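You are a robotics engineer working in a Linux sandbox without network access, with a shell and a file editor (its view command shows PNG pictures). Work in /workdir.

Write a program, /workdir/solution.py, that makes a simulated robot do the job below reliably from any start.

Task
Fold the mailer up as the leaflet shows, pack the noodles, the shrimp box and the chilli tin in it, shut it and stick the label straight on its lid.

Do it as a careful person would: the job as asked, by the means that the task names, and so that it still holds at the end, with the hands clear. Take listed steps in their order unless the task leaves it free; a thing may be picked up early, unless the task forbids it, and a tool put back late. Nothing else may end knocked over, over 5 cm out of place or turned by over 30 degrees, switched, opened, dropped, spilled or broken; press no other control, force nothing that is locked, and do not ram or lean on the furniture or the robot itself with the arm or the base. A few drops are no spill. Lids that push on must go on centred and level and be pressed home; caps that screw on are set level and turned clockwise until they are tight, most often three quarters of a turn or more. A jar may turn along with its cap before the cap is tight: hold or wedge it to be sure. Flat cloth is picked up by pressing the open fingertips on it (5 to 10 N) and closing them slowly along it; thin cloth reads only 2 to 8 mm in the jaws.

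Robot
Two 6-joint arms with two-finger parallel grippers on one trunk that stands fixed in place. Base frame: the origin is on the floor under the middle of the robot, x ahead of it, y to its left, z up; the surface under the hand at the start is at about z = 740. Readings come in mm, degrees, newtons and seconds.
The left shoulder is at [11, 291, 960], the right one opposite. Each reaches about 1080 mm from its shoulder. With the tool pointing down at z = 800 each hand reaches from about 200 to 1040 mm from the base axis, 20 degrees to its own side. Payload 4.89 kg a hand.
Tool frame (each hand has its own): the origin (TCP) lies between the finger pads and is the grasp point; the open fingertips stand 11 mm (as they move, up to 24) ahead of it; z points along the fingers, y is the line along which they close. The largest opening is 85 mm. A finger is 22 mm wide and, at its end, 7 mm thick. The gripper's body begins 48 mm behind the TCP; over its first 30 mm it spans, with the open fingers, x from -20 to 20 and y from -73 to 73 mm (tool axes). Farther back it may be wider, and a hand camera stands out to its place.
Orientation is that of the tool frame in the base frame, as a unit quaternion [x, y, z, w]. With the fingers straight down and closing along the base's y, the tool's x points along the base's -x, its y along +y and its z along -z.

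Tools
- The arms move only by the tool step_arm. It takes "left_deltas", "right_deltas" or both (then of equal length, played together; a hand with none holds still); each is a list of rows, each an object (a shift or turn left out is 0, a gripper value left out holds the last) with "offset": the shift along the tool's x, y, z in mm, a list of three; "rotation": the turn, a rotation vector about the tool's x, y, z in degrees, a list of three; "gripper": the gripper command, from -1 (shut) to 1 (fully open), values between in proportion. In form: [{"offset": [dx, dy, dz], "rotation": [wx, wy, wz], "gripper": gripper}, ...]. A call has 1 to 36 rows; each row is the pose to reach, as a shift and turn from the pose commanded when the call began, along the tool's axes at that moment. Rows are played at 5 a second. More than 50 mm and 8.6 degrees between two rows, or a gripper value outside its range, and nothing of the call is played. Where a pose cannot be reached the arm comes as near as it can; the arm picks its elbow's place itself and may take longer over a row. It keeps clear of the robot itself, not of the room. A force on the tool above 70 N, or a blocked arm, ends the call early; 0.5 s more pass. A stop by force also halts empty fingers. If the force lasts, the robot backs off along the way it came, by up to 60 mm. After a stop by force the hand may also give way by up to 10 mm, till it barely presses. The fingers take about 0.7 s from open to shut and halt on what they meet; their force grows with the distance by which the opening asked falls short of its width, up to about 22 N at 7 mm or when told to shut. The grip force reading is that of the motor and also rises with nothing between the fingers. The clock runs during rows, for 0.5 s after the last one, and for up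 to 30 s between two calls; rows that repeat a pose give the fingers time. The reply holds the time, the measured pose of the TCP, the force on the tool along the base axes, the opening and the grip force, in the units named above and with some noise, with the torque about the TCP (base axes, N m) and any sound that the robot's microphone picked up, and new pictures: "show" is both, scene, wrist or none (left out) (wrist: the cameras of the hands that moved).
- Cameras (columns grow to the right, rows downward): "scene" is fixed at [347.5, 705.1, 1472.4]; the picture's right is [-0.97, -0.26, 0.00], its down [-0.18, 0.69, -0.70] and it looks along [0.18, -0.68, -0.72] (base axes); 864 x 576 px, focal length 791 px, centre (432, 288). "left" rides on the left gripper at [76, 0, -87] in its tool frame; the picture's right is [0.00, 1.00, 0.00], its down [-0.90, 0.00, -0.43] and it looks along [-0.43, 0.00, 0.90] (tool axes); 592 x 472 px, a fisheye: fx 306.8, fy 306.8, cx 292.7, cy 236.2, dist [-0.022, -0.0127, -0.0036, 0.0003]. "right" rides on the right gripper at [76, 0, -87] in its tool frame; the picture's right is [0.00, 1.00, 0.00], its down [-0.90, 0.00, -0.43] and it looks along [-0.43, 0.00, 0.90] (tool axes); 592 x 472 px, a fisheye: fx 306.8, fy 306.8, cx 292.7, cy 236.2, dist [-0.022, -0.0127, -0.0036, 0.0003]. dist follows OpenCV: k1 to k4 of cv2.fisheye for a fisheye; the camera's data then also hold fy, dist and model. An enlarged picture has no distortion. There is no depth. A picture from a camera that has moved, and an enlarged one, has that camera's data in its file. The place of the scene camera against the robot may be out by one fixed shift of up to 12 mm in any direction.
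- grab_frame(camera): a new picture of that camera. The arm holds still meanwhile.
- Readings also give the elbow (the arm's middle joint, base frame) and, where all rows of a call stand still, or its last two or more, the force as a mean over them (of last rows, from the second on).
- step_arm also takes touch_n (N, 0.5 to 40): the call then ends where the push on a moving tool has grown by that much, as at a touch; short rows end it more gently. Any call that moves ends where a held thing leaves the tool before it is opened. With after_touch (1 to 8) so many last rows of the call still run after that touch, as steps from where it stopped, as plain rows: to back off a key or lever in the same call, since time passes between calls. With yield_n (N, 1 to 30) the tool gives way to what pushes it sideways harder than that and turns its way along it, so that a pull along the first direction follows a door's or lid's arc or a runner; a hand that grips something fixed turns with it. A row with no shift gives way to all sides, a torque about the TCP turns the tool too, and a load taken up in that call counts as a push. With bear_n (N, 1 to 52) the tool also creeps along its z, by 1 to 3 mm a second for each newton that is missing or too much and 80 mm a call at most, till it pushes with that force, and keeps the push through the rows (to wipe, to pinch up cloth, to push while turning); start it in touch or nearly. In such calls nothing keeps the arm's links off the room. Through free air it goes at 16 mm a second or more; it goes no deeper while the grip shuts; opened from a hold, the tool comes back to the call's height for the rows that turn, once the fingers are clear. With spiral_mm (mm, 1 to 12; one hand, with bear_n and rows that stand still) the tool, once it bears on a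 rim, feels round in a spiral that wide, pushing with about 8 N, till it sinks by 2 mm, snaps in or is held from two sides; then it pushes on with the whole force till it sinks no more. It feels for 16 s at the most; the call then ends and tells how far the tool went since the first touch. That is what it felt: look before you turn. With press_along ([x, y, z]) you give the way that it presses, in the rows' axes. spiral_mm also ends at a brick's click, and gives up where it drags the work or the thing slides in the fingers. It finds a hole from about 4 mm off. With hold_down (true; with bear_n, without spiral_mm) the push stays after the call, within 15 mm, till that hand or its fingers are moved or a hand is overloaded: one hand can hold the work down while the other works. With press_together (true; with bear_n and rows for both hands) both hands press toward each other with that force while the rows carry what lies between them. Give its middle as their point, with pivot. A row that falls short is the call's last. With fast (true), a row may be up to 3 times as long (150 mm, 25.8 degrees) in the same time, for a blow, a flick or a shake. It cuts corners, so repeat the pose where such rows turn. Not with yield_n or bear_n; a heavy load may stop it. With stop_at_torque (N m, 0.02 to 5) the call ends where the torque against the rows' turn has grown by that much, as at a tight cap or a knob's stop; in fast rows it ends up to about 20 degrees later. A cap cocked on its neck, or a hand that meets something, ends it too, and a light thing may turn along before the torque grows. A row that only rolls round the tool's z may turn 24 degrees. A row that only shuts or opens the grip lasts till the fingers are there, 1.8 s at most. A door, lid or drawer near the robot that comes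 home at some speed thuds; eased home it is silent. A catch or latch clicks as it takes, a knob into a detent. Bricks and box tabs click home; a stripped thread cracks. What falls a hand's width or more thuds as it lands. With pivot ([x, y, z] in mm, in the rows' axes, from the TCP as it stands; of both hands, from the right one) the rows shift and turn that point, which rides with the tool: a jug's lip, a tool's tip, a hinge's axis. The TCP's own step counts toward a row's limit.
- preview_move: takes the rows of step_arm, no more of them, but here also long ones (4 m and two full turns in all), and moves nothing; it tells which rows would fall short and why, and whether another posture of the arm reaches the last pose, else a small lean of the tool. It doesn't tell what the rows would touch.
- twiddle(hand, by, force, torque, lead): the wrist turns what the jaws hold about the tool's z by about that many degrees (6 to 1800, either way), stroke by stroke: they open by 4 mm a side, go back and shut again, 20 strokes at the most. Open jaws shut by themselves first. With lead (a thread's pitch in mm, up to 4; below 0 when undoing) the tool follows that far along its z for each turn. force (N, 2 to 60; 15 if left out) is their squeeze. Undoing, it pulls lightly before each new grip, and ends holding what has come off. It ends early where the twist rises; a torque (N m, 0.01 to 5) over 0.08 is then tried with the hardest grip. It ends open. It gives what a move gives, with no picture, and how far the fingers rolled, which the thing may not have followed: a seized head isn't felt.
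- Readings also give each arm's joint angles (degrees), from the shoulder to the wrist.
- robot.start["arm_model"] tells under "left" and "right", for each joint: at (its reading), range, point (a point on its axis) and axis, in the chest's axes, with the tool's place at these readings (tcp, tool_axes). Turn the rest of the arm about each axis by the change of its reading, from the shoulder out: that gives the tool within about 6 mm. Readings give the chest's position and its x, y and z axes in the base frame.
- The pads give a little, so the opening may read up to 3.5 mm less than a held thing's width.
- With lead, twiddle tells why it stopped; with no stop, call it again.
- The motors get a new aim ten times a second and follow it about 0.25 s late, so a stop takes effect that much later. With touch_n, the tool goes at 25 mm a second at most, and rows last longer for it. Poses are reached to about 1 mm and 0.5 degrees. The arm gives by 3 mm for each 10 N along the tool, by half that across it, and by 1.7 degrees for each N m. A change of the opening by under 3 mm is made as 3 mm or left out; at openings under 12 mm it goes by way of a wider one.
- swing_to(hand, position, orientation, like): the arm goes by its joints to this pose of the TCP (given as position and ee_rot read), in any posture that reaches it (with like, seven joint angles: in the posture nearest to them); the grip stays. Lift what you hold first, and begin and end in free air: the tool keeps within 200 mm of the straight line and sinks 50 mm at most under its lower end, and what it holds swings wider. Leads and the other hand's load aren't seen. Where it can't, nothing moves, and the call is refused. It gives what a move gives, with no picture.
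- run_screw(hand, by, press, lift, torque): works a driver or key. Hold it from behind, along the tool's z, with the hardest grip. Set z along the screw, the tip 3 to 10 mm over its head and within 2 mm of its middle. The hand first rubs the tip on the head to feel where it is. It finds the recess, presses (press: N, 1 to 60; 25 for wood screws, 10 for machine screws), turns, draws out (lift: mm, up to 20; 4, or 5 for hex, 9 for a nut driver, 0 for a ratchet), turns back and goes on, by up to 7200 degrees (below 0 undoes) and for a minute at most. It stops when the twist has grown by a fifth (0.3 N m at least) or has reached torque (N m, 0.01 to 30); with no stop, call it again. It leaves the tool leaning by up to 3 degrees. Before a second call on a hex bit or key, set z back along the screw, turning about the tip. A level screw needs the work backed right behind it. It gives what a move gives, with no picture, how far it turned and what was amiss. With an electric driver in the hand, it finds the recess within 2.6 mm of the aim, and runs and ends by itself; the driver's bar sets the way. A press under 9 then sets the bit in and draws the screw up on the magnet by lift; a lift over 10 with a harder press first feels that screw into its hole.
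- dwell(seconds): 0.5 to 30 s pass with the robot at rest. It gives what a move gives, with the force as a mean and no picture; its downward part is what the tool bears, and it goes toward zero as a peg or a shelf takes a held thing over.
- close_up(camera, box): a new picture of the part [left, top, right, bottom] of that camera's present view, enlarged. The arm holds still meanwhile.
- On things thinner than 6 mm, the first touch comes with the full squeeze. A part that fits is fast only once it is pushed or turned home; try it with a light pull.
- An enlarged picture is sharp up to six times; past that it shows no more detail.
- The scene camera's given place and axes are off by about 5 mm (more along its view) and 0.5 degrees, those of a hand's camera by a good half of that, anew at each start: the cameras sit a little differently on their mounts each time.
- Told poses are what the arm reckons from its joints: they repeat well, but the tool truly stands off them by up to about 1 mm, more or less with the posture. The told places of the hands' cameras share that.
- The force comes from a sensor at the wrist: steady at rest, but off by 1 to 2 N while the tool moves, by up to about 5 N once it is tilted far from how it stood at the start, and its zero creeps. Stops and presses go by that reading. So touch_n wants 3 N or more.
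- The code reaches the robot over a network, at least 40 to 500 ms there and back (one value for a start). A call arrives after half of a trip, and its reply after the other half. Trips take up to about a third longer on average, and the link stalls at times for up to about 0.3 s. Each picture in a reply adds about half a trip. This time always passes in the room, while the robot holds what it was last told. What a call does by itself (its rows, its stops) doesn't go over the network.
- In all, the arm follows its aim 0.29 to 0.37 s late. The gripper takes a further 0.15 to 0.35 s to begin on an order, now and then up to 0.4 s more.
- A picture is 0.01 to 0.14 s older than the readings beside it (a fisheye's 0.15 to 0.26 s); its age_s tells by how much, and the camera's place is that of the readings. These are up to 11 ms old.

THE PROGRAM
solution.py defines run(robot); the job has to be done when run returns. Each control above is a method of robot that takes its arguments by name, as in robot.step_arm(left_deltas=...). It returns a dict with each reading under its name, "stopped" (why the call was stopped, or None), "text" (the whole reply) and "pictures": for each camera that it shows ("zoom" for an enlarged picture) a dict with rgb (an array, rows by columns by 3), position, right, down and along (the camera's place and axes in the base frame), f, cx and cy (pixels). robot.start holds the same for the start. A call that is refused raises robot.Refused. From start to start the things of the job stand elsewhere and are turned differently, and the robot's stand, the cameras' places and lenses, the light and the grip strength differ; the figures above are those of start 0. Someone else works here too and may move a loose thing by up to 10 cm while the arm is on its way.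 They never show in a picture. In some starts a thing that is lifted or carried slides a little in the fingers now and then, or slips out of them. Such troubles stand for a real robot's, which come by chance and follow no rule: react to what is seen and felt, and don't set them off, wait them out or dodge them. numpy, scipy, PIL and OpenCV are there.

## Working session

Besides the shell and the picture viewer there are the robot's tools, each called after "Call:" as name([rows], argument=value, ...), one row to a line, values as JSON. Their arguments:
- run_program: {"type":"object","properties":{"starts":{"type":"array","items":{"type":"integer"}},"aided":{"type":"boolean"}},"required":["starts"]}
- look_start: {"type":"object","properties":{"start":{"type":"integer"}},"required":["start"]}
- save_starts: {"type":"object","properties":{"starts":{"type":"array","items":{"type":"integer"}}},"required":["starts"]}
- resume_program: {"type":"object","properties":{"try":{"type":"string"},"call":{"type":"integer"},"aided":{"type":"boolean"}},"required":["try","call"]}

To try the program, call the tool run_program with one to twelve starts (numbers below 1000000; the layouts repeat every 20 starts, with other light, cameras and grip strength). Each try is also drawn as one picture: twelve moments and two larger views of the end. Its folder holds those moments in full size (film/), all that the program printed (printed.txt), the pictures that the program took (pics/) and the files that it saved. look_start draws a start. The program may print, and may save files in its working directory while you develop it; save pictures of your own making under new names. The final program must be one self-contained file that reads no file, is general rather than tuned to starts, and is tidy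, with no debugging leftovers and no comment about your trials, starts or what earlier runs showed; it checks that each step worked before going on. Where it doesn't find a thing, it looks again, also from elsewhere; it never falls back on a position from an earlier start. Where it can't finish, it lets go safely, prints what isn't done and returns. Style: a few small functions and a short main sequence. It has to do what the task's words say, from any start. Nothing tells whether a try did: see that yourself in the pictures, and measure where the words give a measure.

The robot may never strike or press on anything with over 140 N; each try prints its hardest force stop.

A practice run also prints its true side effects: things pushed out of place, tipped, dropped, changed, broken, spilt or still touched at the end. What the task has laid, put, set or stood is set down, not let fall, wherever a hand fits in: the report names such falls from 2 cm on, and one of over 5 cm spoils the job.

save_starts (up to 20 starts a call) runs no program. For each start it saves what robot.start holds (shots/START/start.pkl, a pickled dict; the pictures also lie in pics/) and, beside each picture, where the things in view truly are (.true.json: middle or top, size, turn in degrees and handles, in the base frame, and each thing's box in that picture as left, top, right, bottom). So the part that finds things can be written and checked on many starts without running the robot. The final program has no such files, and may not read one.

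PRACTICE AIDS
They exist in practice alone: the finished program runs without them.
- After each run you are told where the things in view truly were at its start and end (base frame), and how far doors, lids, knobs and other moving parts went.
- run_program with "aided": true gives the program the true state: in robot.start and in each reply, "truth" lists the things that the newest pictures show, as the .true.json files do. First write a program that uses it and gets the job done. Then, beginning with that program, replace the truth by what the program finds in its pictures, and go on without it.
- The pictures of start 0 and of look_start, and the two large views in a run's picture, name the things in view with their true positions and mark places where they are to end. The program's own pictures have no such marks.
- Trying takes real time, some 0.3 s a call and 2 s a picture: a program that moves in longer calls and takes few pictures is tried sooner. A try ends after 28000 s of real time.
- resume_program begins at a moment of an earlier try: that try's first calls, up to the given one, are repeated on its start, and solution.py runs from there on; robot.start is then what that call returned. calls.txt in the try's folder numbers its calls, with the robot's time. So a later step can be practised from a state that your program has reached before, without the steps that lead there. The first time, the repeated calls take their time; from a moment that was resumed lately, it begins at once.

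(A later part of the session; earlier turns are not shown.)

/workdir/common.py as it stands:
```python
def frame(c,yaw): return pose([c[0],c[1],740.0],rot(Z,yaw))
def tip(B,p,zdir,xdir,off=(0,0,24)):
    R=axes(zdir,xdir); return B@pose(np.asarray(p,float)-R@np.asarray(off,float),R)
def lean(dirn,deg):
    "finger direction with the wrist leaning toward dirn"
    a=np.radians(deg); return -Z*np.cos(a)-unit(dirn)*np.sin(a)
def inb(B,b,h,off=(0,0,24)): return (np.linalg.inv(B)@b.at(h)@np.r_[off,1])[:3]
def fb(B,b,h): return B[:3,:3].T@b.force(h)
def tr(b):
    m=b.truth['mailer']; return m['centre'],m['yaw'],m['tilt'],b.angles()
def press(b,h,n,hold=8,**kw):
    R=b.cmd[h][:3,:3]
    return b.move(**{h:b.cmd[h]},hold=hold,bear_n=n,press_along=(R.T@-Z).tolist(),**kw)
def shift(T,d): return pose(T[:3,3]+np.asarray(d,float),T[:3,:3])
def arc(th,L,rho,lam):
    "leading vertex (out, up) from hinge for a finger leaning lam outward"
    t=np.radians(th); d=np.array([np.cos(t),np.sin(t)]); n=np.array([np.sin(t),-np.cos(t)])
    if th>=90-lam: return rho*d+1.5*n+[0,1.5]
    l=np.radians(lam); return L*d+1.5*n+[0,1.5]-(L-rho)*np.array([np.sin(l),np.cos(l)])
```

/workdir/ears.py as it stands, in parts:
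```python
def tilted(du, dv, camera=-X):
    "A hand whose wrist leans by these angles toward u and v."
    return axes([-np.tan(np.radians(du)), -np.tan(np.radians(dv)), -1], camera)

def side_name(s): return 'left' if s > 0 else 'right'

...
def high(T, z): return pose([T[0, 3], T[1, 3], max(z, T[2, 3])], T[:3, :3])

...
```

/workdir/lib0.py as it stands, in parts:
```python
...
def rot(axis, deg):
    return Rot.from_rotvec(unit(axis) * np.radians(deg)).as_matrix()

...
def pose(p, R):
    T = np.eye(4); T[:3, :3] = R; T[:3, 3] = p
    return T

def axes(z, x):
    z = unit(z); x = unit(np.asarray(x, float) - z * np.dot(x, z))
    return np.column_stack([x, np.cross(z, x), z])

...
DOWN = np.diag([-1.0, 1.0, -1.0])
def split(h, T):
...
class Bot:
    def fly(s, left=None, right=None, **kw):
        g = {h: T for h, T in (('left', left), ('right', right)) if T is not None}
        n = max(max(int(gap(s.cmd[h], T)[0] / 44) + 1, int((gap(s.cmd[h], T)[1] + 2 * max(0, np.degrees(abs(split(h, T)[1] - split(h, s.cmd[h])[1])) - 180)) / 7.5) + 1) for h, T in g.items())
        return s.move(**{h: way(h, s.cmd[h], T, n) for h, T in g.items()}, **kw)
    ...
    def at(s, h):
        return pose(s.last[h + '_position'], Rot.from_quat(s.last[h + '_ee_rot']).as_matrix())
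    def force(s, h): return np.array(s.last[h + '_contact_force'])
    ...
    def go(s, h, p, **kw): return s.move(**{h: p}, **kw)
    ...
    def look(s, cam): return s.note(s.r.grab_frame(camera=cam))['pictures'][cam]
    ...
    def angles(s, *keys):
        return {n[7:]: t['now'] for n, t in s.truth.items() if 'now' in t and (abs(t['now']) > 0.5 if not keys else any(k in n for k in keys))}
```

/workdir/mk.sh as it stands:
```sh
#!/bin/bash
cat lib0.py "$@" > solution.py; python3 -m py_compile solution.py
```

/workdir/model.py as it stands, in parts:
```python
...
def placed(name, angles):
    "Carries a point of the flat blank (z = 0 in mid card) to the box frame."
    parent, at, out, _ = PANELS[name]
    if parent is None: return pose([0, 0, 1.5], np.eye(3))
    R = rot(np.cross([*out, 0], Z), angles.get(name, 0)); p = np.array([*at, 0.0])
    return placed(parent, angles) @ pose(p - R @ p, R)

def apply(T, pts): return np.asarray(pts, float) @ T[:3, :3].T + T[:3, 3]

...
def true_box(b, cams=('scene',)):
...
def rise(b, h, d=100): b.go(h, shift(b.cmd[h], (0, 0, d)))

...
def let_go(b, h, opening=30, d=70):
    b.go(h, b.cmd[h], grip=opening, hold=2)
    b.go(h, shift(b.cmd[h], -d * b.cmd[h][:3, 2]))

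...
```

View /workdir/runs/002_start0/pics/006_zoom.png

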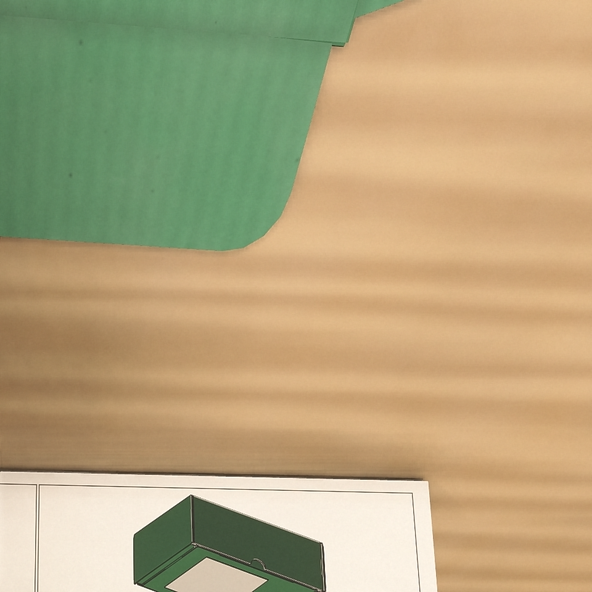

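```bash
cd /workdir; python3 - <<'E'
import cv2,numpy as np
ims=[cv2.imread(f'runs/002_start0/pics/{n}') for n in ('003_right.png','004_zoom.png','005_zoom.png','008_zoom.png','009_zoom.png')]
print([i.shape for i in ims])
ims=[cv2.resize(i,(600,int(600*i.shape[0]/i.shape[1]))) for i in ims[1:]]
H=max(i.shape[0] for i in ims)
ims=[cv2.copyMakeBorder(i,0,H-i.shape[0],0,0,0) for i in ims]
cv2.imwrite('tmp/leaf.png',np.vstack([np.hstack(ims[:2]),np.hstack(ims[2:])]))
E
```

```text
[(472, 592, 3), (592, 592, 3), (592, 592, 3), (592, 592, 3), (592, 592, 3)]
```

View /workdir/tmp/leaf.png

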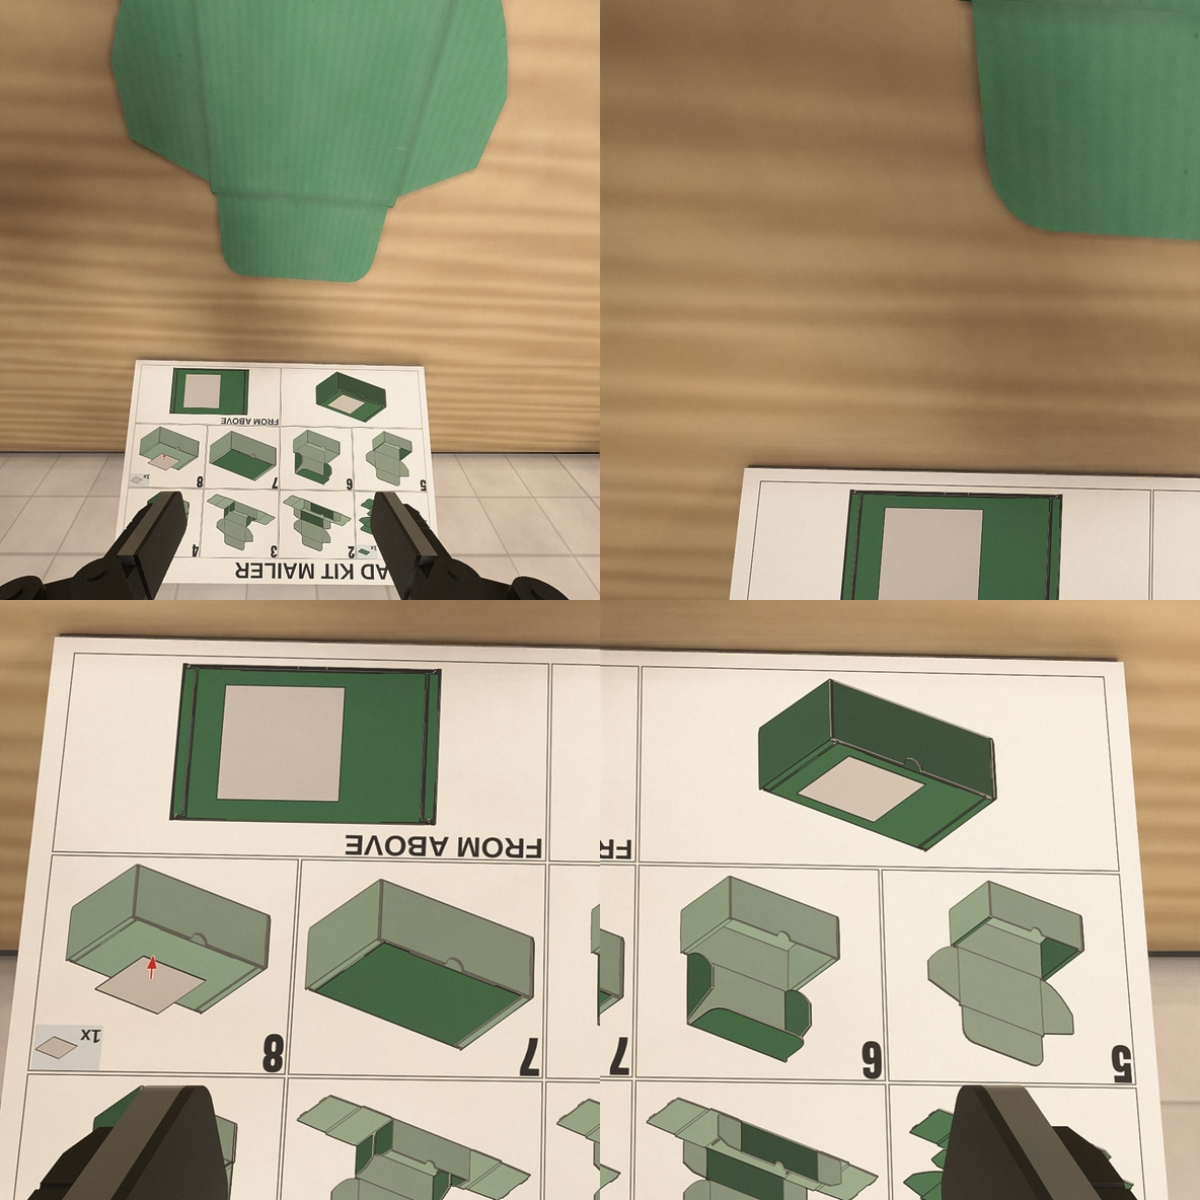

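```bash
cd /workdir; cat > exp.py <<'E'
def run(robot):
    b=Bot(robot)
    let_go(b,'right'); rise(b,'left',60)
    b.fly(left=pose([420,180,1050],DOWN))
    b.go('right',high(b.cmd['right'],1000))
    b.fly(right=pose([440,-370,1000],axes(-Z,Y)),grip=72)
    B=true_box(b,('left','right','scene')); T=dict(b.truth)
    floor=3
    for n in ('noodles','shrimp box','chilli tin'):
        t=T[n]; L,W,H=t['size']; yaw=t['yaw']+90
        R=rot(Z,yaw)@axes(-Z,Y); top=t['foot_top_z'][1]
        G=pose(np.array([*t['centre'][:2],top-10+21]),R)
        b.fly(right=high(G,860),grip=72); b.go('right',G,step=30)
        b.go('right',G,grip=W-8,hold=3); print(n,b.last['right_grip_width'],b.last['right_grasp_force'],b.force('right'))
        b.go('right',high(G,880))
        Rb=tilted(-5,0,Y); at=lambda h:B@pose(np.array([-1,0,h+H-10])-21*Rb[:,2],Rb)
        b.fly(right=shift(at(110),(-30,0,0))); b.go('right',[at(85),at(floor+25)],step=20); print(fb(B,b,'right'))
        r=b.go('right',at(floor+2),touch_n=4,step=4,show='both'); print(r['stopped'],inb(B,b,'right',(0,0,21)),fb(B,b,'right'))
        b.go('right',b.cmd['right'],grip=W+6,hold=2); print(fb(B,b,'right'))
        b.go('right',[at(85),shift(at(110),(-30,0,0))],step=20)
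        floor+=H
        true_box(b,('right','scene')); print({k:(v['centre'],v['yaw'],v['tilt']) for k,v in b.truth.items() if k in ('noodles','shrimp box','chilli tin')})
E
./mk.sh common.py model.py ears.py side.py exp.py
```

```text
(no output)
```

Call:
resume_program(try="032_start0", call=172, aided=true)

```text
start 0: the program ran to its end; ended at 393 s after 42 calls; force stops 0; side effects: none; picture: runs/033_start0/film.png
truly, at the start (base frame, mm): mailer middle [443.0, -2.0, 741.0], turned -93.0 degrees; noodles middle [568.0, -365.0, 758.0], turned -83.0 degrees; mailer inside top [447.0, -2.0, 743.0], turned -93.0 degrees; shrimp box middle [480.0, -368.0, 758.0], turned -88.0 degrees; chilli tin middle [393.0, -381.0, 758.0], turned -85.0 degrees; label middle [519.0, 289.0, 815.0], turned -57.0 degrees; mailer left lid wing middle [644.0, 101.0, 741.0], turned to 0.0 degrees (shut 90.0, open 0.0); mailer lid middle [637.0, -14.0, 741.0], turned to -0.0 degrees (shut 90.0, open 0.0); mailer tuck flap middle [730.0, -19.0, 741.0], turned to -0.0 degrees (shut 90.0, open 0.0); mailer left back ear middle [547.0, 115.0, 741.0], turned to 0.0 degrees (shut 90.0, open 0.0); mailer back wall middle [541.0, -8.0, 741.0], turned to -0.0 degrees (shut 90.0, open 0.0); mailer right lid wing middle [630.0, -128.0, 741.0], turned to 0.0 degrees (shut 90.0, open 0.0); goods board middle [480.0, -373.0, 745.0], turned -85.0 degrees; mailer right back ear middle [532.0, -130.0, 741.0], turned to 0.0 degrees (shut 90.0, open 0.0); mailer left outer wall middle [451.0, 133.0, 741.0], turned to 0.0 degrees (shut 90.0, open 0.0); mailer left wall top middle [453.0, 172.0, 741.0], turned to 0.0 degrees (shut 90.0, open 0.0)
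truly, at the end (base frame, mm): mailer middle [308.0, 71.0, 741.0], turned -104.0 degrees; noodles middle [408.0, -98.0, 748.0], turned -91.0 degrees; mailer inside top [312.0, 70.0, 743.0], turned -104.0 degrees; shrimp box middle [408.0, -98.0, 765.0], turned -91.0 degrees; chilli tin middle [409.0, -98.0, 781.0], turned -91.0 degrees; label middle [519.0, 289.0, 815.0], turned -57.0 degrees; mailer right lid wing middle [338.0, -55.0, 875.0], turned to 1.2 degrees (shut 90.0, open 0.0); mailer right back ear middle [317.0, -30.0, 777.0], turned to 89.6 degrees (shut 90.0, open 0.0); mailer right wall top middle [284.0, -22.0, 814.0], turned to 91.5 degrees (shut 90.0, open 0.0); mailer lid middle [367.0, 55.0, 874.0], turned to 0.2 degrees (shut 90.0, open 0.0); mailer right outer wall middle [283.0, -25.0, 778.0], turned to 89.6 degrees (shut 90.0, open 0.0); mailer right inner wall middle [285.0, -18.0, 778.0], turned to 88.0 degrees (shut 90.0, open 0.0); mailer tuck flap middle [366.0, 56.0, 967.0], turned to 0.6 degrees (shut 90.0, open 0.0); mailer left lid wing middle [396.0, 166.0, 875.0], turned to 0.2 degrees (shut 90.0, open 0.0); mailer back wall middle [367.0, 55.0, 778.0], turned to 90.1 degrees (shut 90.0, open 0.0); mailer front wall middle [249.0, 86.0, 778.0], turned to 90.7 degrees (shut 90.0, open 0.0)
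truly, parts that move: mailer left lid wing turns from 90 (shut) to 0 (open) degrees: 0 at the start, 0 to 0.2 on the way, 0.2 at the end; mailer lid turns from 90 (shut) to 0 (open) degrees: -0 at the start, -0 to 1.4 on the way, 0.2 at the end; mailer tuck flap turns from 90 (shut) to 0 (open) degrees: -0 at the start, -0 to 0.6 on the way, 0.6 at the end; mailer left back ear turns from 90 (shut) to 0 (open) degrees: 0 at the start, 0 to 90 on the way, 89.6 at the end; mailer back wall turns from 90 (shut) to 0 (open) degrees: -0 at the start, -0 to 90.1 on the way, 90.1 at the end; mailer right lid wing turns from 90 (shut) to 0 (open) degrees: 0 at the start, 0 to 1.4 on the way, 1.2 at the end; mailer right back ear turns from 90 (shut) to 0 (open) degrees: 0 at the start, 0 to 89.6 on the way, 89.6 at the end; mailer left outer wall turns from 90 (shut) to 0 (open) degrees: 0 at the start, 0 to 90.3 on the way, 89.6 at the end
box [409. -99.] -1.0 tilt 0 {'right lid wing': 1.3, 'right wall top': 91.5, 'tuck flap': 0.6, 'right outer wall': 89.6, 'right back ear': 89.5, 'right inner wall': 88.0, 'left wall top': 91.5, 'lid': 0.7}
noodles 50.0 22.5 [-1.2  0.   1.3]
[-0.9  0.1  0.8]
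None [-1.4 -0.  11.9] [-0.9  0.1  0. ]
[-0.9  0.2  0.6]
box [313.9  70.6] -15.8 tilt 0 {'right lid wing': 1.4, 'right wall top': 91.5, 'right back ear': 89.6, 'right outer wall': 89.6, 'right inner wall': 88.0, 'tuck flap': 0.6, 'back wall': 90.1, 'front wall': 90.8}
{'noodles': ([408.0, -98.0, 748.0], -91.0, 0), 'shrimp box': ([480.0, -368.0, 758.0], -88.0, 0), 'chilli tin': ([393.0, -381.0, 758.0], -85.0, 0)}
shrimp box 48.8 21.1 [-1.2  0.6  2.3]
[-0.7 -0.   0. ]
None [-1.3 -0.3 28.1] [-0.5  0.1  0.4]
[-0.6  0.1  0.6]
box [311.3  70.7] -14.8 tilt 0 {'right lid wing': 1.3, 'right wall top': 91.5, 'right back ear': 89.6, 'right outer wall': 89.6, 'right inner wall': 88.0, 'tuck flap': 0.6, 'right front ear': 89.6, 'back wall': 90.1, 'front wall': 90.7}
{'noodles': ([408.0, -98.0, 748.0], -91.0, 0), 'shrimp box': ([408.0, -98.0, 765.0], -91.0, 0), 'chilli tin': ([393.0, -381.0, 758.0], -85.0, 0)}
chilli tin 53.6 21.8 [-0.5  0.6  0.1]
[-0.8  0.3 -0.1]
None [-1.   0.  44.2] [-0.9  0.3  0.2]
[-0.9  0.5  0.4]
box [307.7  70.5] -14.5 tilt 0 {'right lid wing': 1.2, 'right back ear': 89.6, 'right wall top': 91.5, 'right outer wall': 89.6, 'right inner wall': 88.0, 'tuck flap': 0.6, 'right front ear': 89.6, 'back wall': 90.1, 'front wall': 90.7}
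{'noodles': ([408.0, -98.0, 748.0], -91.0, 0), 'shrimp box': ([408.0, -98.0, 765.0], -91.0, 0), 'chilli tin': ([409.0, -98.0, 781.0], -91.0, 0)}
```

View /workdir/runs/033_start0/film.png

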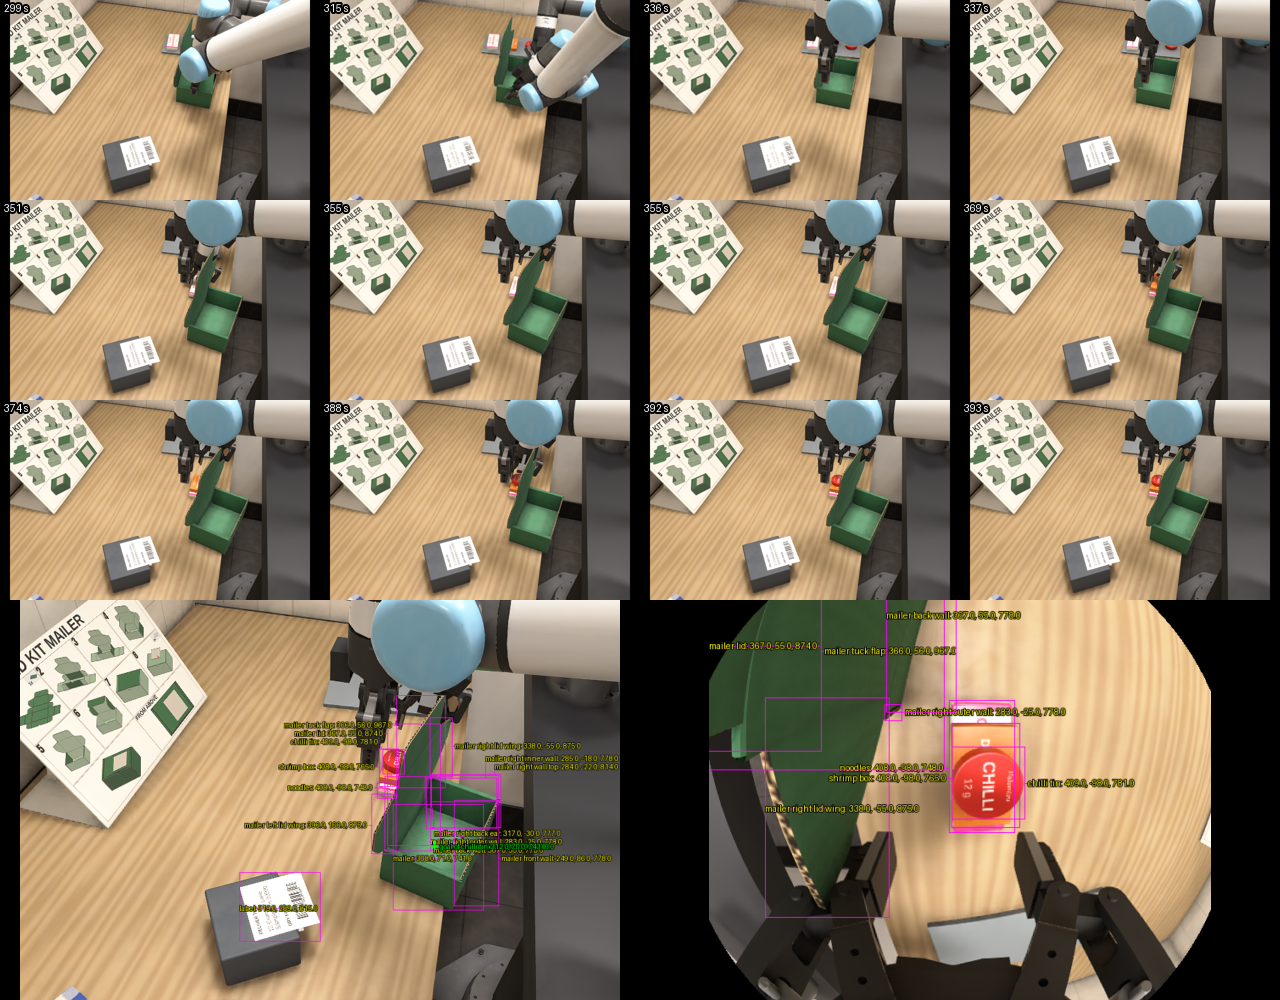

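```bash
cd /workdir; sed -n 170,192p runs/033_start0/calls.txt; ls runs/033_start0/film runs/033_start0/pics
```

```text
170 319.2 s grab_frame
171 320.8 s step_arm
172 322.1 s step_arm
173 324.0 s step_arm
174 325.3 s step_arm
175 326.5 s step_arm
176 328.6 s step_arm
177 330.1 s step_arm
178 335.8 s step_arm
179 336.1 s grab_frame
180 336.5 s grab_frame
181 337.0 s grab_frame
182 339.0 s step_arm
183 340.5 s step_arm
184 342.6 s step_arm
185 344.1 s step_arm
186 346.6 s step_arm
187 348.5 s step_arm
188 350.6 s step_arm
189 352.5 s step_arm
190 354.6 s step_arm
191 354.9 s grab_frame
192 355.3 s grab_frame
runs/033_start0/film:
00_299s.png
01_315s.png
02_336s.png
03_337s.png
04_351s.png
05_355s.png
06_355s.png
07_369s.png
08_374s.png
09_388s.png
10_392s.png
11_393s.png

runs/033_start0/pics:
218_left.json
218_left.png
219_right.json
219_right.png
220_scene.json
220_scene.png
227_right.json
227_right.png
227_scene.json
227_scene.png
230_right.json
230_right.png
231_scene.json
231_scene.png
238_right.json
238_right.png
238_scene.json
238_scene.png
241_right.json
241_right.png
242_scene.json
242_scene.png
249_right.json
249_right.png
249_scene.json
249_scene.png
252_right.json
252_right.png
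253_scene.json
253_scene.png
```

```bash
cd /workdir; cat > exp.py <<'E'
def run(robot):
    b=Bot(robot); rise(b,'left',60)
    b.fly(left=pose([380,260,1050],DOWN))
    b.go('right',shift(b.cmd['right'],(30,80,0)),step=20)
    let_go(b,'right')
    b.go('right',high(b.cmd['right'],1000))
    b.fly(right=pose([400,-370,1000],axes(-Z,-Y)),grip=72)
    B=true_box(b,('left','right','scene')); T=dict(b.truth)
    floor=3
    for n in ('noodles','shrimp box','chilli tin'):
        t=T[n]; L,W,H=t['size']; yaw=t['yaw']+90
        R=rot(Z,yaw)@axes(-Z,-Y); top=t['foot_top_z'][1]
        G=pose(np.array([*t['centre'][:2],top-10+21]),R)
        b.fly(right=high(G,860),grip=72); b.go('right',G,step=30)
        b.go('right',G,grip=W-8,hold=3); print(n,b.last['right_grip_width'],b.last['right_grasp_force'],b.force('right'))
        Rb=tilted(-5,0,-Y); at=lambda h,u=-1,v=0:B@pose(np.array([u,v,h+H-10])-21*Rb[:,2],Rb)
        b.go('right',[high(G,880),at(110,-35,-300),at(110,-35),at(85),at(floor+25)]); print(fb(B,b,'right'))
        r=b.go('right',at(floor+2),touch_n=4,step=4,show='both'); print(r['stopped'],inb(B,b,'right',(0,0,21)),fb(B,b,'right'))
        b.go('right',b.cmd['right'],grip=W+6,hold=2); print(fb(B,b,'right'))
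        b.go('right',[at(85),at(110,-35)])
        floor+=H
        true_box(b,('right','scene')); print({k:(v['centre'],v['yaw'],v['tilt']) for k,v in b.truth.items() if k in ('noodles','shrimp box','chilli tin')})
        b.go('right',at(110,-35,-300))
E
./mk.sh common.py model.py ears.py side.py exp.py
```

```text
(no output)
```

Call:
resume_program(try="032_start0", call=172, aided=true)

```text
start 0: the program ran to its end; ended at 391 s after 40 calls; force stops 0; side effects: none; picture: runs/034_start0/film.png
truly, at the start (base frame, mm): mailer middle [443.0, -2.0, 741.0], turned -93.0 degrees; noodles middle [568.0, -365.0, 758.0], turned -83.0 degrees; mailer inside top [447.0, -2.0, 743.0], turned -93.0 degrees; shrimp box middle [480.0, -368.0, 758.0], turned -88.0 degrees; chilli tin middle [393.0, -381.0, 758.0], turned -85.0 degrees; label middle [519.0, 289.0, 815.0], turned -57.0 degrees; mailer left lid wing middle [644.0, 101.0, 741.0], turned to 0.0 degrees (shut 90.0, open 0.0); mailer lid middle [637.0, -14.0, 741.0], turned to -0.0 degrees (shut 90.0, open 0.0); mailer tuck flap middle [730.0, -19.0, 741.0], turned to -0.0 degrees (shut 90.0, open 0.0); mailer left back ear middle [547.0, 115.0, 741.0], turned to 0.0 degrees (shut 90.0, open 0.0); mailer back wall middle [541.0, -8.0, 741.0], turned to -0.0 degrees (shut 90.0, open 0.0); mailer right lid wing middle [630.0, -128.0, 741.0], turned to 0.0 degrees (shut 90.0, open 0.0); goods board middle [480.0, -373.0, 745.0], turned -85.0 degrees; mailer right back ear middle [532.0, -130.0, 741.0], turned to 0.0 degrees (shut 90.0, open 0.0); mailer left outer wall middle [451.0, 133.0, 741.0], turned to 0.0 degrees (shut 90.0, open 0.0); mailer left wall top middle [453.0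, 172.0, 741.0], turned to 0.0 degrees (shut 90.0, open 0.0)
truly, at the end (base frame, mm): mailer middle [435.0, -19.0, 741.0], turned -91.0 degrees; noodles middle [437.0, -19.0, 751.0], turned -91.0 degrees; mailer inside top [439.0, -19.0, 743.0], turned -91.0 degrees; shrimp box middle [437.0, -18.0, 768.0], turned -91.0 degrees; chilli tin middle [438.0, -19.0, 784.0], turned -91.0 degrees; label middle [519.0, 289.0, 815.0], turned -57.0 degrees; goods board middle [480.0, -373.0, 745.0], turned -85.0 degrees; mailer right lid wing middle [497.0, -134.0, 875.0], turned to 1.3 degrees (shut 90.0, open 0.0); mailer right wall top middle [434.0, -114.0, 814.0], turned to 91.4 degrees (shut 90.0, open 0.0); mailer right outer wall middle [434.0, -117.0, 778.0], turned to 89.6 degrees (shut 90.0, open 0.0); mailer right inner wall middle [434.0, -110.0, 778.0], turned to 88.0 degrees (shut 90.0, open 0.0); mailer right back ear middle [468.0, -114.0, 777.0], turned to 89.5 degrees (shut 90.0, open 0.0); mailer left lid wing middle [501.0, 95.0, 875.0], turned to 0.2 degrees (shut 90.0, open 0.0); mailer left wall top middle [437.0, 77.0, 814.0], turned to 91.5 degrees (shut 90.0, open 0.0); mailer tuck flap middle [502.0, -20.0, 967.0], turned to 0.6 degrees (shut 90.0, open 0.0); mailer lid middle [499.0, -20.0, 874.0], turned to -1.2 degrees (shut 90.0, open 0.0)
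truly, parts that move: mailer left lid wing turns from 90 (shut) to 0 (open) degrees: 0 at the start, 0 to 0.2 on the way, 0.2 at the end; mailer lid turns from 90 (shut) to 0 (open) degrees: -0 at the start, -1.2 to 0.7 on the way, -1.2 at the end; mailer tuck flap turns from 90 (shut) to 0 (open) degrees: -0 at the start, -0 to 0.6 on the way, 0.6 at the end; mailer left back ear turns from 90 (shut) to 0 (open) degrees: 0 at the start, 0 to 89.6 on the way, 89.6 at the end; mailer back wall turns from 90 (shut) to 0 (open) degrees: -0 at the start, -0 to 89.5 on the way, 89.4 at the end; mailer right lid wing turns from 90 (shut) to 0 (open) degrees: 0 at the start, 0 to 1.3 on the way, 1.3 at the end; mailer right back ear turns from 90 (shut) to 0 (open) degrees: 0 at the start, 0 to 89.6 on the way, 89.5 at the end; mailer left outer wall turns from 90 (shut) to 0 (open) degrees: 0 at the start, 0 to 89.6 on the way, 89.6 at the end
box [439. -19.] -1.2 tilt 0 {'right lid wing': 1.3, 'left wall top': 91.5, 'tuck flap': 0.6, 'right wall top': 91.5, 'left outer wall': 89.6, 'left inner wall': 87.9, 'right outer wall': 89.6}
noodles 50.0 21.6 [-1.   0.7  0.4]
[-1.1  0.6  0.1]
stopped in row 3 (right hand): the force on the tool changed by as much as was asked; the commanded pose now lies on the row's line, as far along as the tool got [-1.1 -0.1 32.5] [-1.2  0.1 -0.3]
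[-1.1 -0.   0. ]
box [437.3 -18.7] -1.4 tilt 0 {'lid': 0.7, 'front wall': 90.3, 'right wall top': 91.5, 'left wall top': 91.5, 'tuck flap': 0.6, 'back wall': 89.5, 'right inner wall': 88.0, 'left front ear': 89.6, 'left inner wall': 88.0, 'right outer wall': 89.6}
{'noodles': ([438.0, -19.0, 751.0], -91.0, 0), 'shrimp box': ([480.0, -368.0, 758.0], -88.0, 0), 'chilli tin': ([393.0, -381.0, 758.0], -85.0, 0)}
shrimp box 48.8 20.8 [-0.6  0.2  0.7]
[-0.6  0.3  0.1]
stopped in row 6 (right hand): the force on the tool changed by as much as was asked; the commanded pose now lies on the row's line, as far along as the tool got [-0.5  0.2 29. ] [-0.8  0.2  0.5]
[-0.4  0.3  0.6]
box [435.4 -19. ] -0.9 tilt 0 {'lid': -1.2, 'front wall': 89.8, 'right wall top': 91.4, 'left wall top': 91.5, 'tuck flap': 0.6, 'back wall': 89.4, 'right inner wall': 88.0, 'left front ear': 89.6, 'left inner wall': 88.0, 'right outer wall': 89.6}
{'noodles': ([437.0, -19.0, 751.0], -91.0, 0), 'shrimp box': ([437.0, -18.0, 768.0], -91.0, 0), 'chilli tin': ([393.0, -381.0, 758.0], -85.0, 0)}
chilli tin 53.6 21.5 [-0.6  0.5  0.7]
[-0.8  0.4  0.2]
None [-1.1 -0.6 44.4] [-0.8 -0.1 -0.2]
[-1.1 -0.   0.2]
box [435.4 -19. ] -0.9 tilt 0 {'lid': -1.2, 'front wall': 89.8, 'right wall top': 91.4, 'left wall top': 91.5, 'tuck flap': 0.6, 'back wall': 89.4, 'right inner wall': 88.0, 'left front ear': 89.6, 'left inner wall': 88.0, 'right outer wall': 89.6}
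{'noodles': ([437.0, -19.0, 751.0], -91.0, 0), 'shrimp box': ([437.0, -18.0, 768.0], -91.0, 0), 'chilli tin': ([438.0, -19.0, 784.0], -91.0, 0)}
```

```bash
cd /workdir
cat > lid.py <<'E'
def steady(b, B, s, force=25):
    "Presses the box down by the top of a side wall."
    h = side_name(s); R = tilted(0, s * 20, s * Y)
    at = lambda z, v=103: B @ pose(np.array([-18, s * v, z]) - 19 * R[:, 2], R)
    b.fly(**{h: at(125, 135)}, grip=60)
    b.go(h, at(85)); b.go(h, at(68), touch_n=4, step=3)
    press(b, h, force, hold_down=True)

def wing_pose(s, w, lid=0, clear=0.0, spot=(48, 50)):
    R = tilted(0, s * 60, s * Y)
    P = placed(side_name(s) + ' lid wing', {'back wall': 90, 'lid': lid, side_name(s) + ' lid wing': w})
    p = apply(P, [134.5 + spot[0], s * (87 + spot[1]), -1.5 - clear])
    front = np.interp(w, [0, 45, 90, 100], [42.5, 39, 36.5, 30])
    return pose(p + front * X + 11 * R[:, 0] - 19 * R[:, 2], R)

def fold_wing(b, B, s):
    h = side_name(s); at = lambda *a, **k: B @ wing_pose(s, *a, **k)
    S = at(0, 0, 8)
    b.fly(**{h: shift(S, -70 * S[:3, 2])}, grip=60); b.go(h, S); show2(b, B, 'behind')
    for ws in ((10, 20, 30), (40, 50, 60), (70, 80, 90)):
        b.go(h, [at(w, np.interp(w, [0, 20, 50, 90], [0, 7, 7, 2]), spot=(np.interp(w, [40, 90], [48, 55]), np.interp(w, [40, 90], [50, 42]))) for w in ws]); show2(b, B, ws[-1])
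    R = tilted(0, s * 60, s * Y)
    G = lambda v, u=58.5: B @ pose(np.array([u, s * v, 128]) - 19 * R[:, 2], R)
    b.go(h, [G(80, 50), G(68, 55), G(58)], step=15); show2(b, B, 'in')
    b.go(h, G(58), grip=0, hold=3); show2(b, B, 'pinched'); print(b.last[h + '_grip_width'])
    b.go(h, G(58), grip=70, hold=1)
    b.go(h, [G(75, 50), G(110, 45), shift(G(170, 45), 40 * Z)], step=30); show2(b, B, 'free')

def show2(b, B, t, cams=('scene',)):
    snd = [l for l in b.last['text'].split('\n') if 'heard' in l]; b.truth = {}
    for c in cams: b.look(c)
    m = b.truth.get('mailer', {})
    print(t, *snd, 'L', fb(B, b, 'left'), 'R', fb(B, b, 'right'), {k: v for k, v in b.angles('lid', 'flap', 'front wall', 'back wall').items()}, m.get('centre'), m.get('yaw'), m.get('tilt'))
E
cat > exp.py <<'E'
def run(robot):
    b=Bot(robot); B=frame((435.4,-19),-0.9)
    steady(b,B,1); show2(b,B,'held'); print(inb(B,b,'left',(0,0,19)))
    b.go('right',high(b.cmd['right'],960))
    fold_wing(b,B,-1)
E
./mk.sh common.py model.py ears.py side.py lid.py exp.py; tail -2 runs/034_start0/calls.txt
```

```text
211 388.8 s grab_frame
212 391.3 s step_arm
```

Call:
resume_program(try="034_start0", call=212, aided=true)

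```text
start 0: the program ran to its end; ended at 421 s after 22 calls; force stops 3, the hardest at 100 N; side effects: kit box left side is still touched; kit box left roll is still touched; kit noodles was dropped, not set down; noodles was let fall 6 cm into its place; picture: runs/035_start0/film.png
truly, at the start (base frame, mm): mailer middle [443.0, -2.0, 741.0], turned -93.0 degrees; noodles middle [568.0, -365.0, 758.0], turned -83.0 degrees; mailer inside top [447.0, -2.0, 743.0], turned -93.0 degrees; shrimp box middle [480.0, -368.0, 758.0], turned -88.0 degrees; chilli tin middle [393.0, -381.0, 758.0], turned -85.0 degrees; label middle [519.0, 289.0, 815.0], turned -57.0 degrees; mailer left lid wing middle [644.0, 101.0, 741.0], turned to 0.0 degrees (shut 90.0, open 0.0); mailer lid middle [637.0, -14.0, 741.0], turned to -0.0 degrees (shut 90.0, open 0.0); mailer tuck flap middle [730.0, -19.0, 741.0], turned to -0.0 degrees (shut 90.0, open 0.0); mailer left back ear middle [547.0, 115.0, 741.0], turned to 0.0 degrees (shut 90.0, open 0.0); mailer back wall middle [541.0, -8.0, 741.0], turned to -0.0 degrees (shut 90.0, open 0.0); mailer right lid wing middle [630.0, -128.0, 741.0], turned to 0.0 degrees (shut 90.0, open 0.0); goods board middle [480.0, -373.0, 745.0], turned -85.0 degrees; mailer right back ear middle [532.0, -130.0, 741.0], turned to 0.0 degrees (shut 90.0, open 0.0); mailer left outer wall middle [451.0, 133.0, 741.0], turned to 0.0 degrees (shut 90.0, open 0.0); mailer left wall top middle [453.0, 172.0, 741.0], turned to 0.0 degrees (shut 90.0, open 0.0)
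truly, at the end (base frame, mm): mailer middle [439.0, -19.0, 742.0], turned -91.0 degrees; noodles middle [566.0, -365.0, 758.0], turned -84.0 degrees; shrimp box middle [480.0, -368.0, 758.0], turned -88.0 degrees; chilli tin middle [393.0, -381.0, 758.0], turned -85.0 degrees; label middle [519.0, 289.0, 815.0], turned -57.0 degrees; mailer left wall top middle [441.0, 76.0, 814.0], turned to 91.5 degrees (shut 90.0, open 0.0); mailer left front ear middle [408.0, 77.0, 776.0], turned to 89.6 degrees (shut 90.0, open 0.0); mailer left outer wall middle [441.0, 79.0, 778.0], turned to 89.6 degrees (shut 90.0, open 0.0); mailer left inner wall middle [441.0, 72.0, 778.0], turned to 87.9 degrees (shut 90.0, open 0.0); mailer left lid wing middle [504.0, 94.0, 875.0], turned to 0.2 degrees (shut 90.0, open 0.0); mailer right lid wing middle [472.0, -105.0, 875.0], turned to 94.8 degrees (shut 90.0, open 0.0); mailer front wall middle [378.0, -18.0, 778.0], turned to 90.6 degrees (shut 90.0, open 0.0); mailer right wall top middle [437.0, -114.0, 814.0], turned to 91.4 degrees (shut 90.0, open 0.0); mailer lid middle [502.0, -21.0, 874.0], turned to -1.0 degrees (shut 90.0, open 0.0); mailer back wall middle [500.0, -21.0, 778.0], turned to 90.0 degrees (shut 90.0, open 0.0); mailer right outer wall middle [437.0, -118.0, 778.0], turned to 89.6 degrees (shut 90.0, open 0.0)
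truly, parts that move: mailer left lid wing turns from 90 (shut) to 0 (open) degrees: 0 at the start, 0 to 0.2 on the way, 0.2 at the end; mailer lid turns from 90 (shut) to 0 (open) degrees: -0 at the start, -2.5 to 0.7 on the way, -1 at the end; mailer tuck flap turns from 90 (shut) to 0 (open) degrees: -0 at the start, -0 to 0.6 on the way, 0.6 at the end; mailer left back ear turns from 90 (shut) to 0 (open) degrees: 0 at the start, 0 to 90 on the way, 89.6 at the end; mailer back wall turns from 90 (shut) to 0 (open) degrees: -0 at the start, -0 to 90.5 on the way, 90 at the end; mailer right lid wing turns from 90 (shut) to 0 (open) degrees: 0 at the start, 0 to 172 on the way, 94.8 at the end; mailer right back ear turns from 90 (shut) to 0 (open) degrees: 0 at the start, 0 to 89.6 on the way, 89.5 at the end; mailer left outer wall turns from 90 (shut) to 0 (open) degrees: 0 at the start, 0 to 90.3 on the way, 89.6 at the end
held L [-2.6 -0.2 25.1] R [-0.9  0.8 -0.4] {'left lid wing': 0.2, 'front wall': 90.9, 'lid': 0.7, 'back wall': 89.4, 'tuck flap': 0.6} [439.0, -19.0, 742.0] -91.0 0
[-17.8 102.2  72.8]
behind L [-2.5  0.3 25.4] R [-2.4  0.1  1.1] {'right lid wing': 1.3, 'left lid wing': 0.2, 'front wall': 90.8, 'lid': 0.7, 'back wall': 89.4} [439.0, -19.0, 742.0] -91.0 0
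30 L [-2.7  0.6 25. ] R [-0.7 -1.   1.3] {'right lid wing': 24.5, 'left lid wing': 0.2, 'front wall': 90.7} [439.0, -19.0, 742.0] -91.0 0
60 L [-2.8  2.9 24.7] R [-1.1 -1.5  0.4] {'right lid wing': 55.2, 'left lid wing': 0.2, 'front wall': 90.7} [439.0, -19.0, 744.0] -91.0 1
90 L [-2.7  3.7 25.1] R [-2.3 -1.4  0.1] {'right lid wing': 83.5, 'left lid wing': 0.2, 'lid': -2.3, 'front wall': 90.7} [439.0, -19.0, 744.0] -91.0 2
in L [-2.7  2.  24.9] R [-3.  -1.1  0.6] {'right lid wing': 130.6, 'lid': -2.4, 'left lid wing': 0.2, 'back wall': 90.5} [439.0, -19.0, 743.0] -91.0 1
pinched L [-2.3  0.5 24.6] R [0.  0.  3.8] {'right lid wing': 172.0, 'lid': -0.5, 'left lid wing': 0.2} [439.0, -19.0, 741.0] -91.0 0
8.0
free L [-2.6  0.5 24.8] R [-2.1  1.1  0.7] {'left lid wing': 0.2, 'right lid wing': 94.8, 'front wall': 90.6, 'lid': -1.0, 'back wall': 90.0} [439.0, -19.0, 742.0] -91.0 0
```

View /workdir/runs/035_start0/film.png

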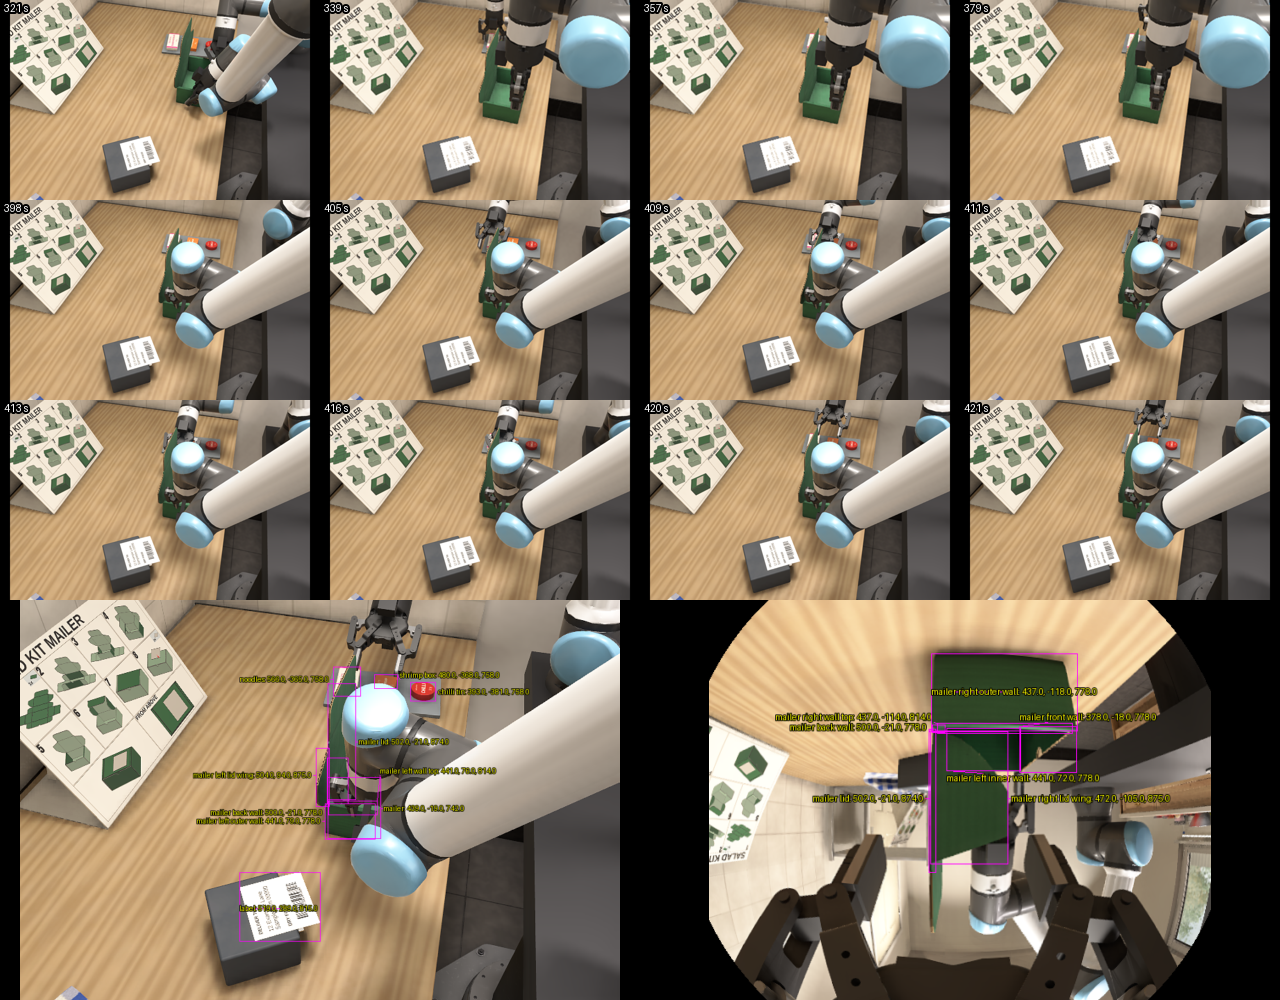

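```bash
cd /workdir; diff <(sed -n 1,212p runs/034_start0/calls.txt) <(sed -n 1,212p runs/035_start0/calls.txt) | head -90
```

```text
186,212c186,212
< 186 345.7 s step_arm
< 187 347.1 s step_arm
< 188 349.2 s step_arm
< 189 350.7 s step_arm
< 190 351.2 s grab_frame
< 191 351.6 s grab_frame
< 192 354.1 s step_arm
< 193 355.6 s step_arm
< 194 357.1 s step_arm
< 195 359.2 s step_arm
< 196 363.1 s step_arm
< 197 365.6 s step_arm
< 198 367.7 s step_arm
< 199 369.4 s step_arm
< 200 369.7 s grab_frame
< 201 370.1 s grab_frame
< 202 372.5 s step_arm
< 203 374.4 s step_arm
< 204 375.9 s step_arm
< 205 378.7 s step_arm
< 206 382.4 s step_arm
< 207 384.5 s step_arm
< 208 386.6 s step_arm
< 209 388.1 s step_arm
< 210 388.4 s grab_frame
< 211 388.8 s grab_frame
< 212 391.3 s step_arm
---
> 186 343.2 s step_arm
> 187 345.3 s step_arm
> 188 347.5 s step_arm
> 189 349.0 s step_arm
> 190 349.4 s grab_frame
> 191 349.8 s grab_frame
> 192 352.2 s step_arm
> 193 353.5 s step_arm
> 194 355.1 s step_arm
> 195 357.2 s step_arm
> 196 361.2 s step_arm
> 197 363.2 s step_arm
> 198 365.4 s step_arm
> 199 367.1 s step_arm
> 200 367.3 s grab_frame
> 201 367.7 s grab_frame
> 202 370.1 s step_arm
> 203 372.0 s step_arm
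> 204 373.5 s step_arm
> 205 375.7 s step_arm
> 206 379.4 s step_arm
> 207 381.5 s step_arm
> 208 383.8 s step_arm
> 209 385.3 s step_arm
> 210 385.6 s grab_frame
> 211 386.0 s grab_frame
> 212 388.5 s step_arm
```

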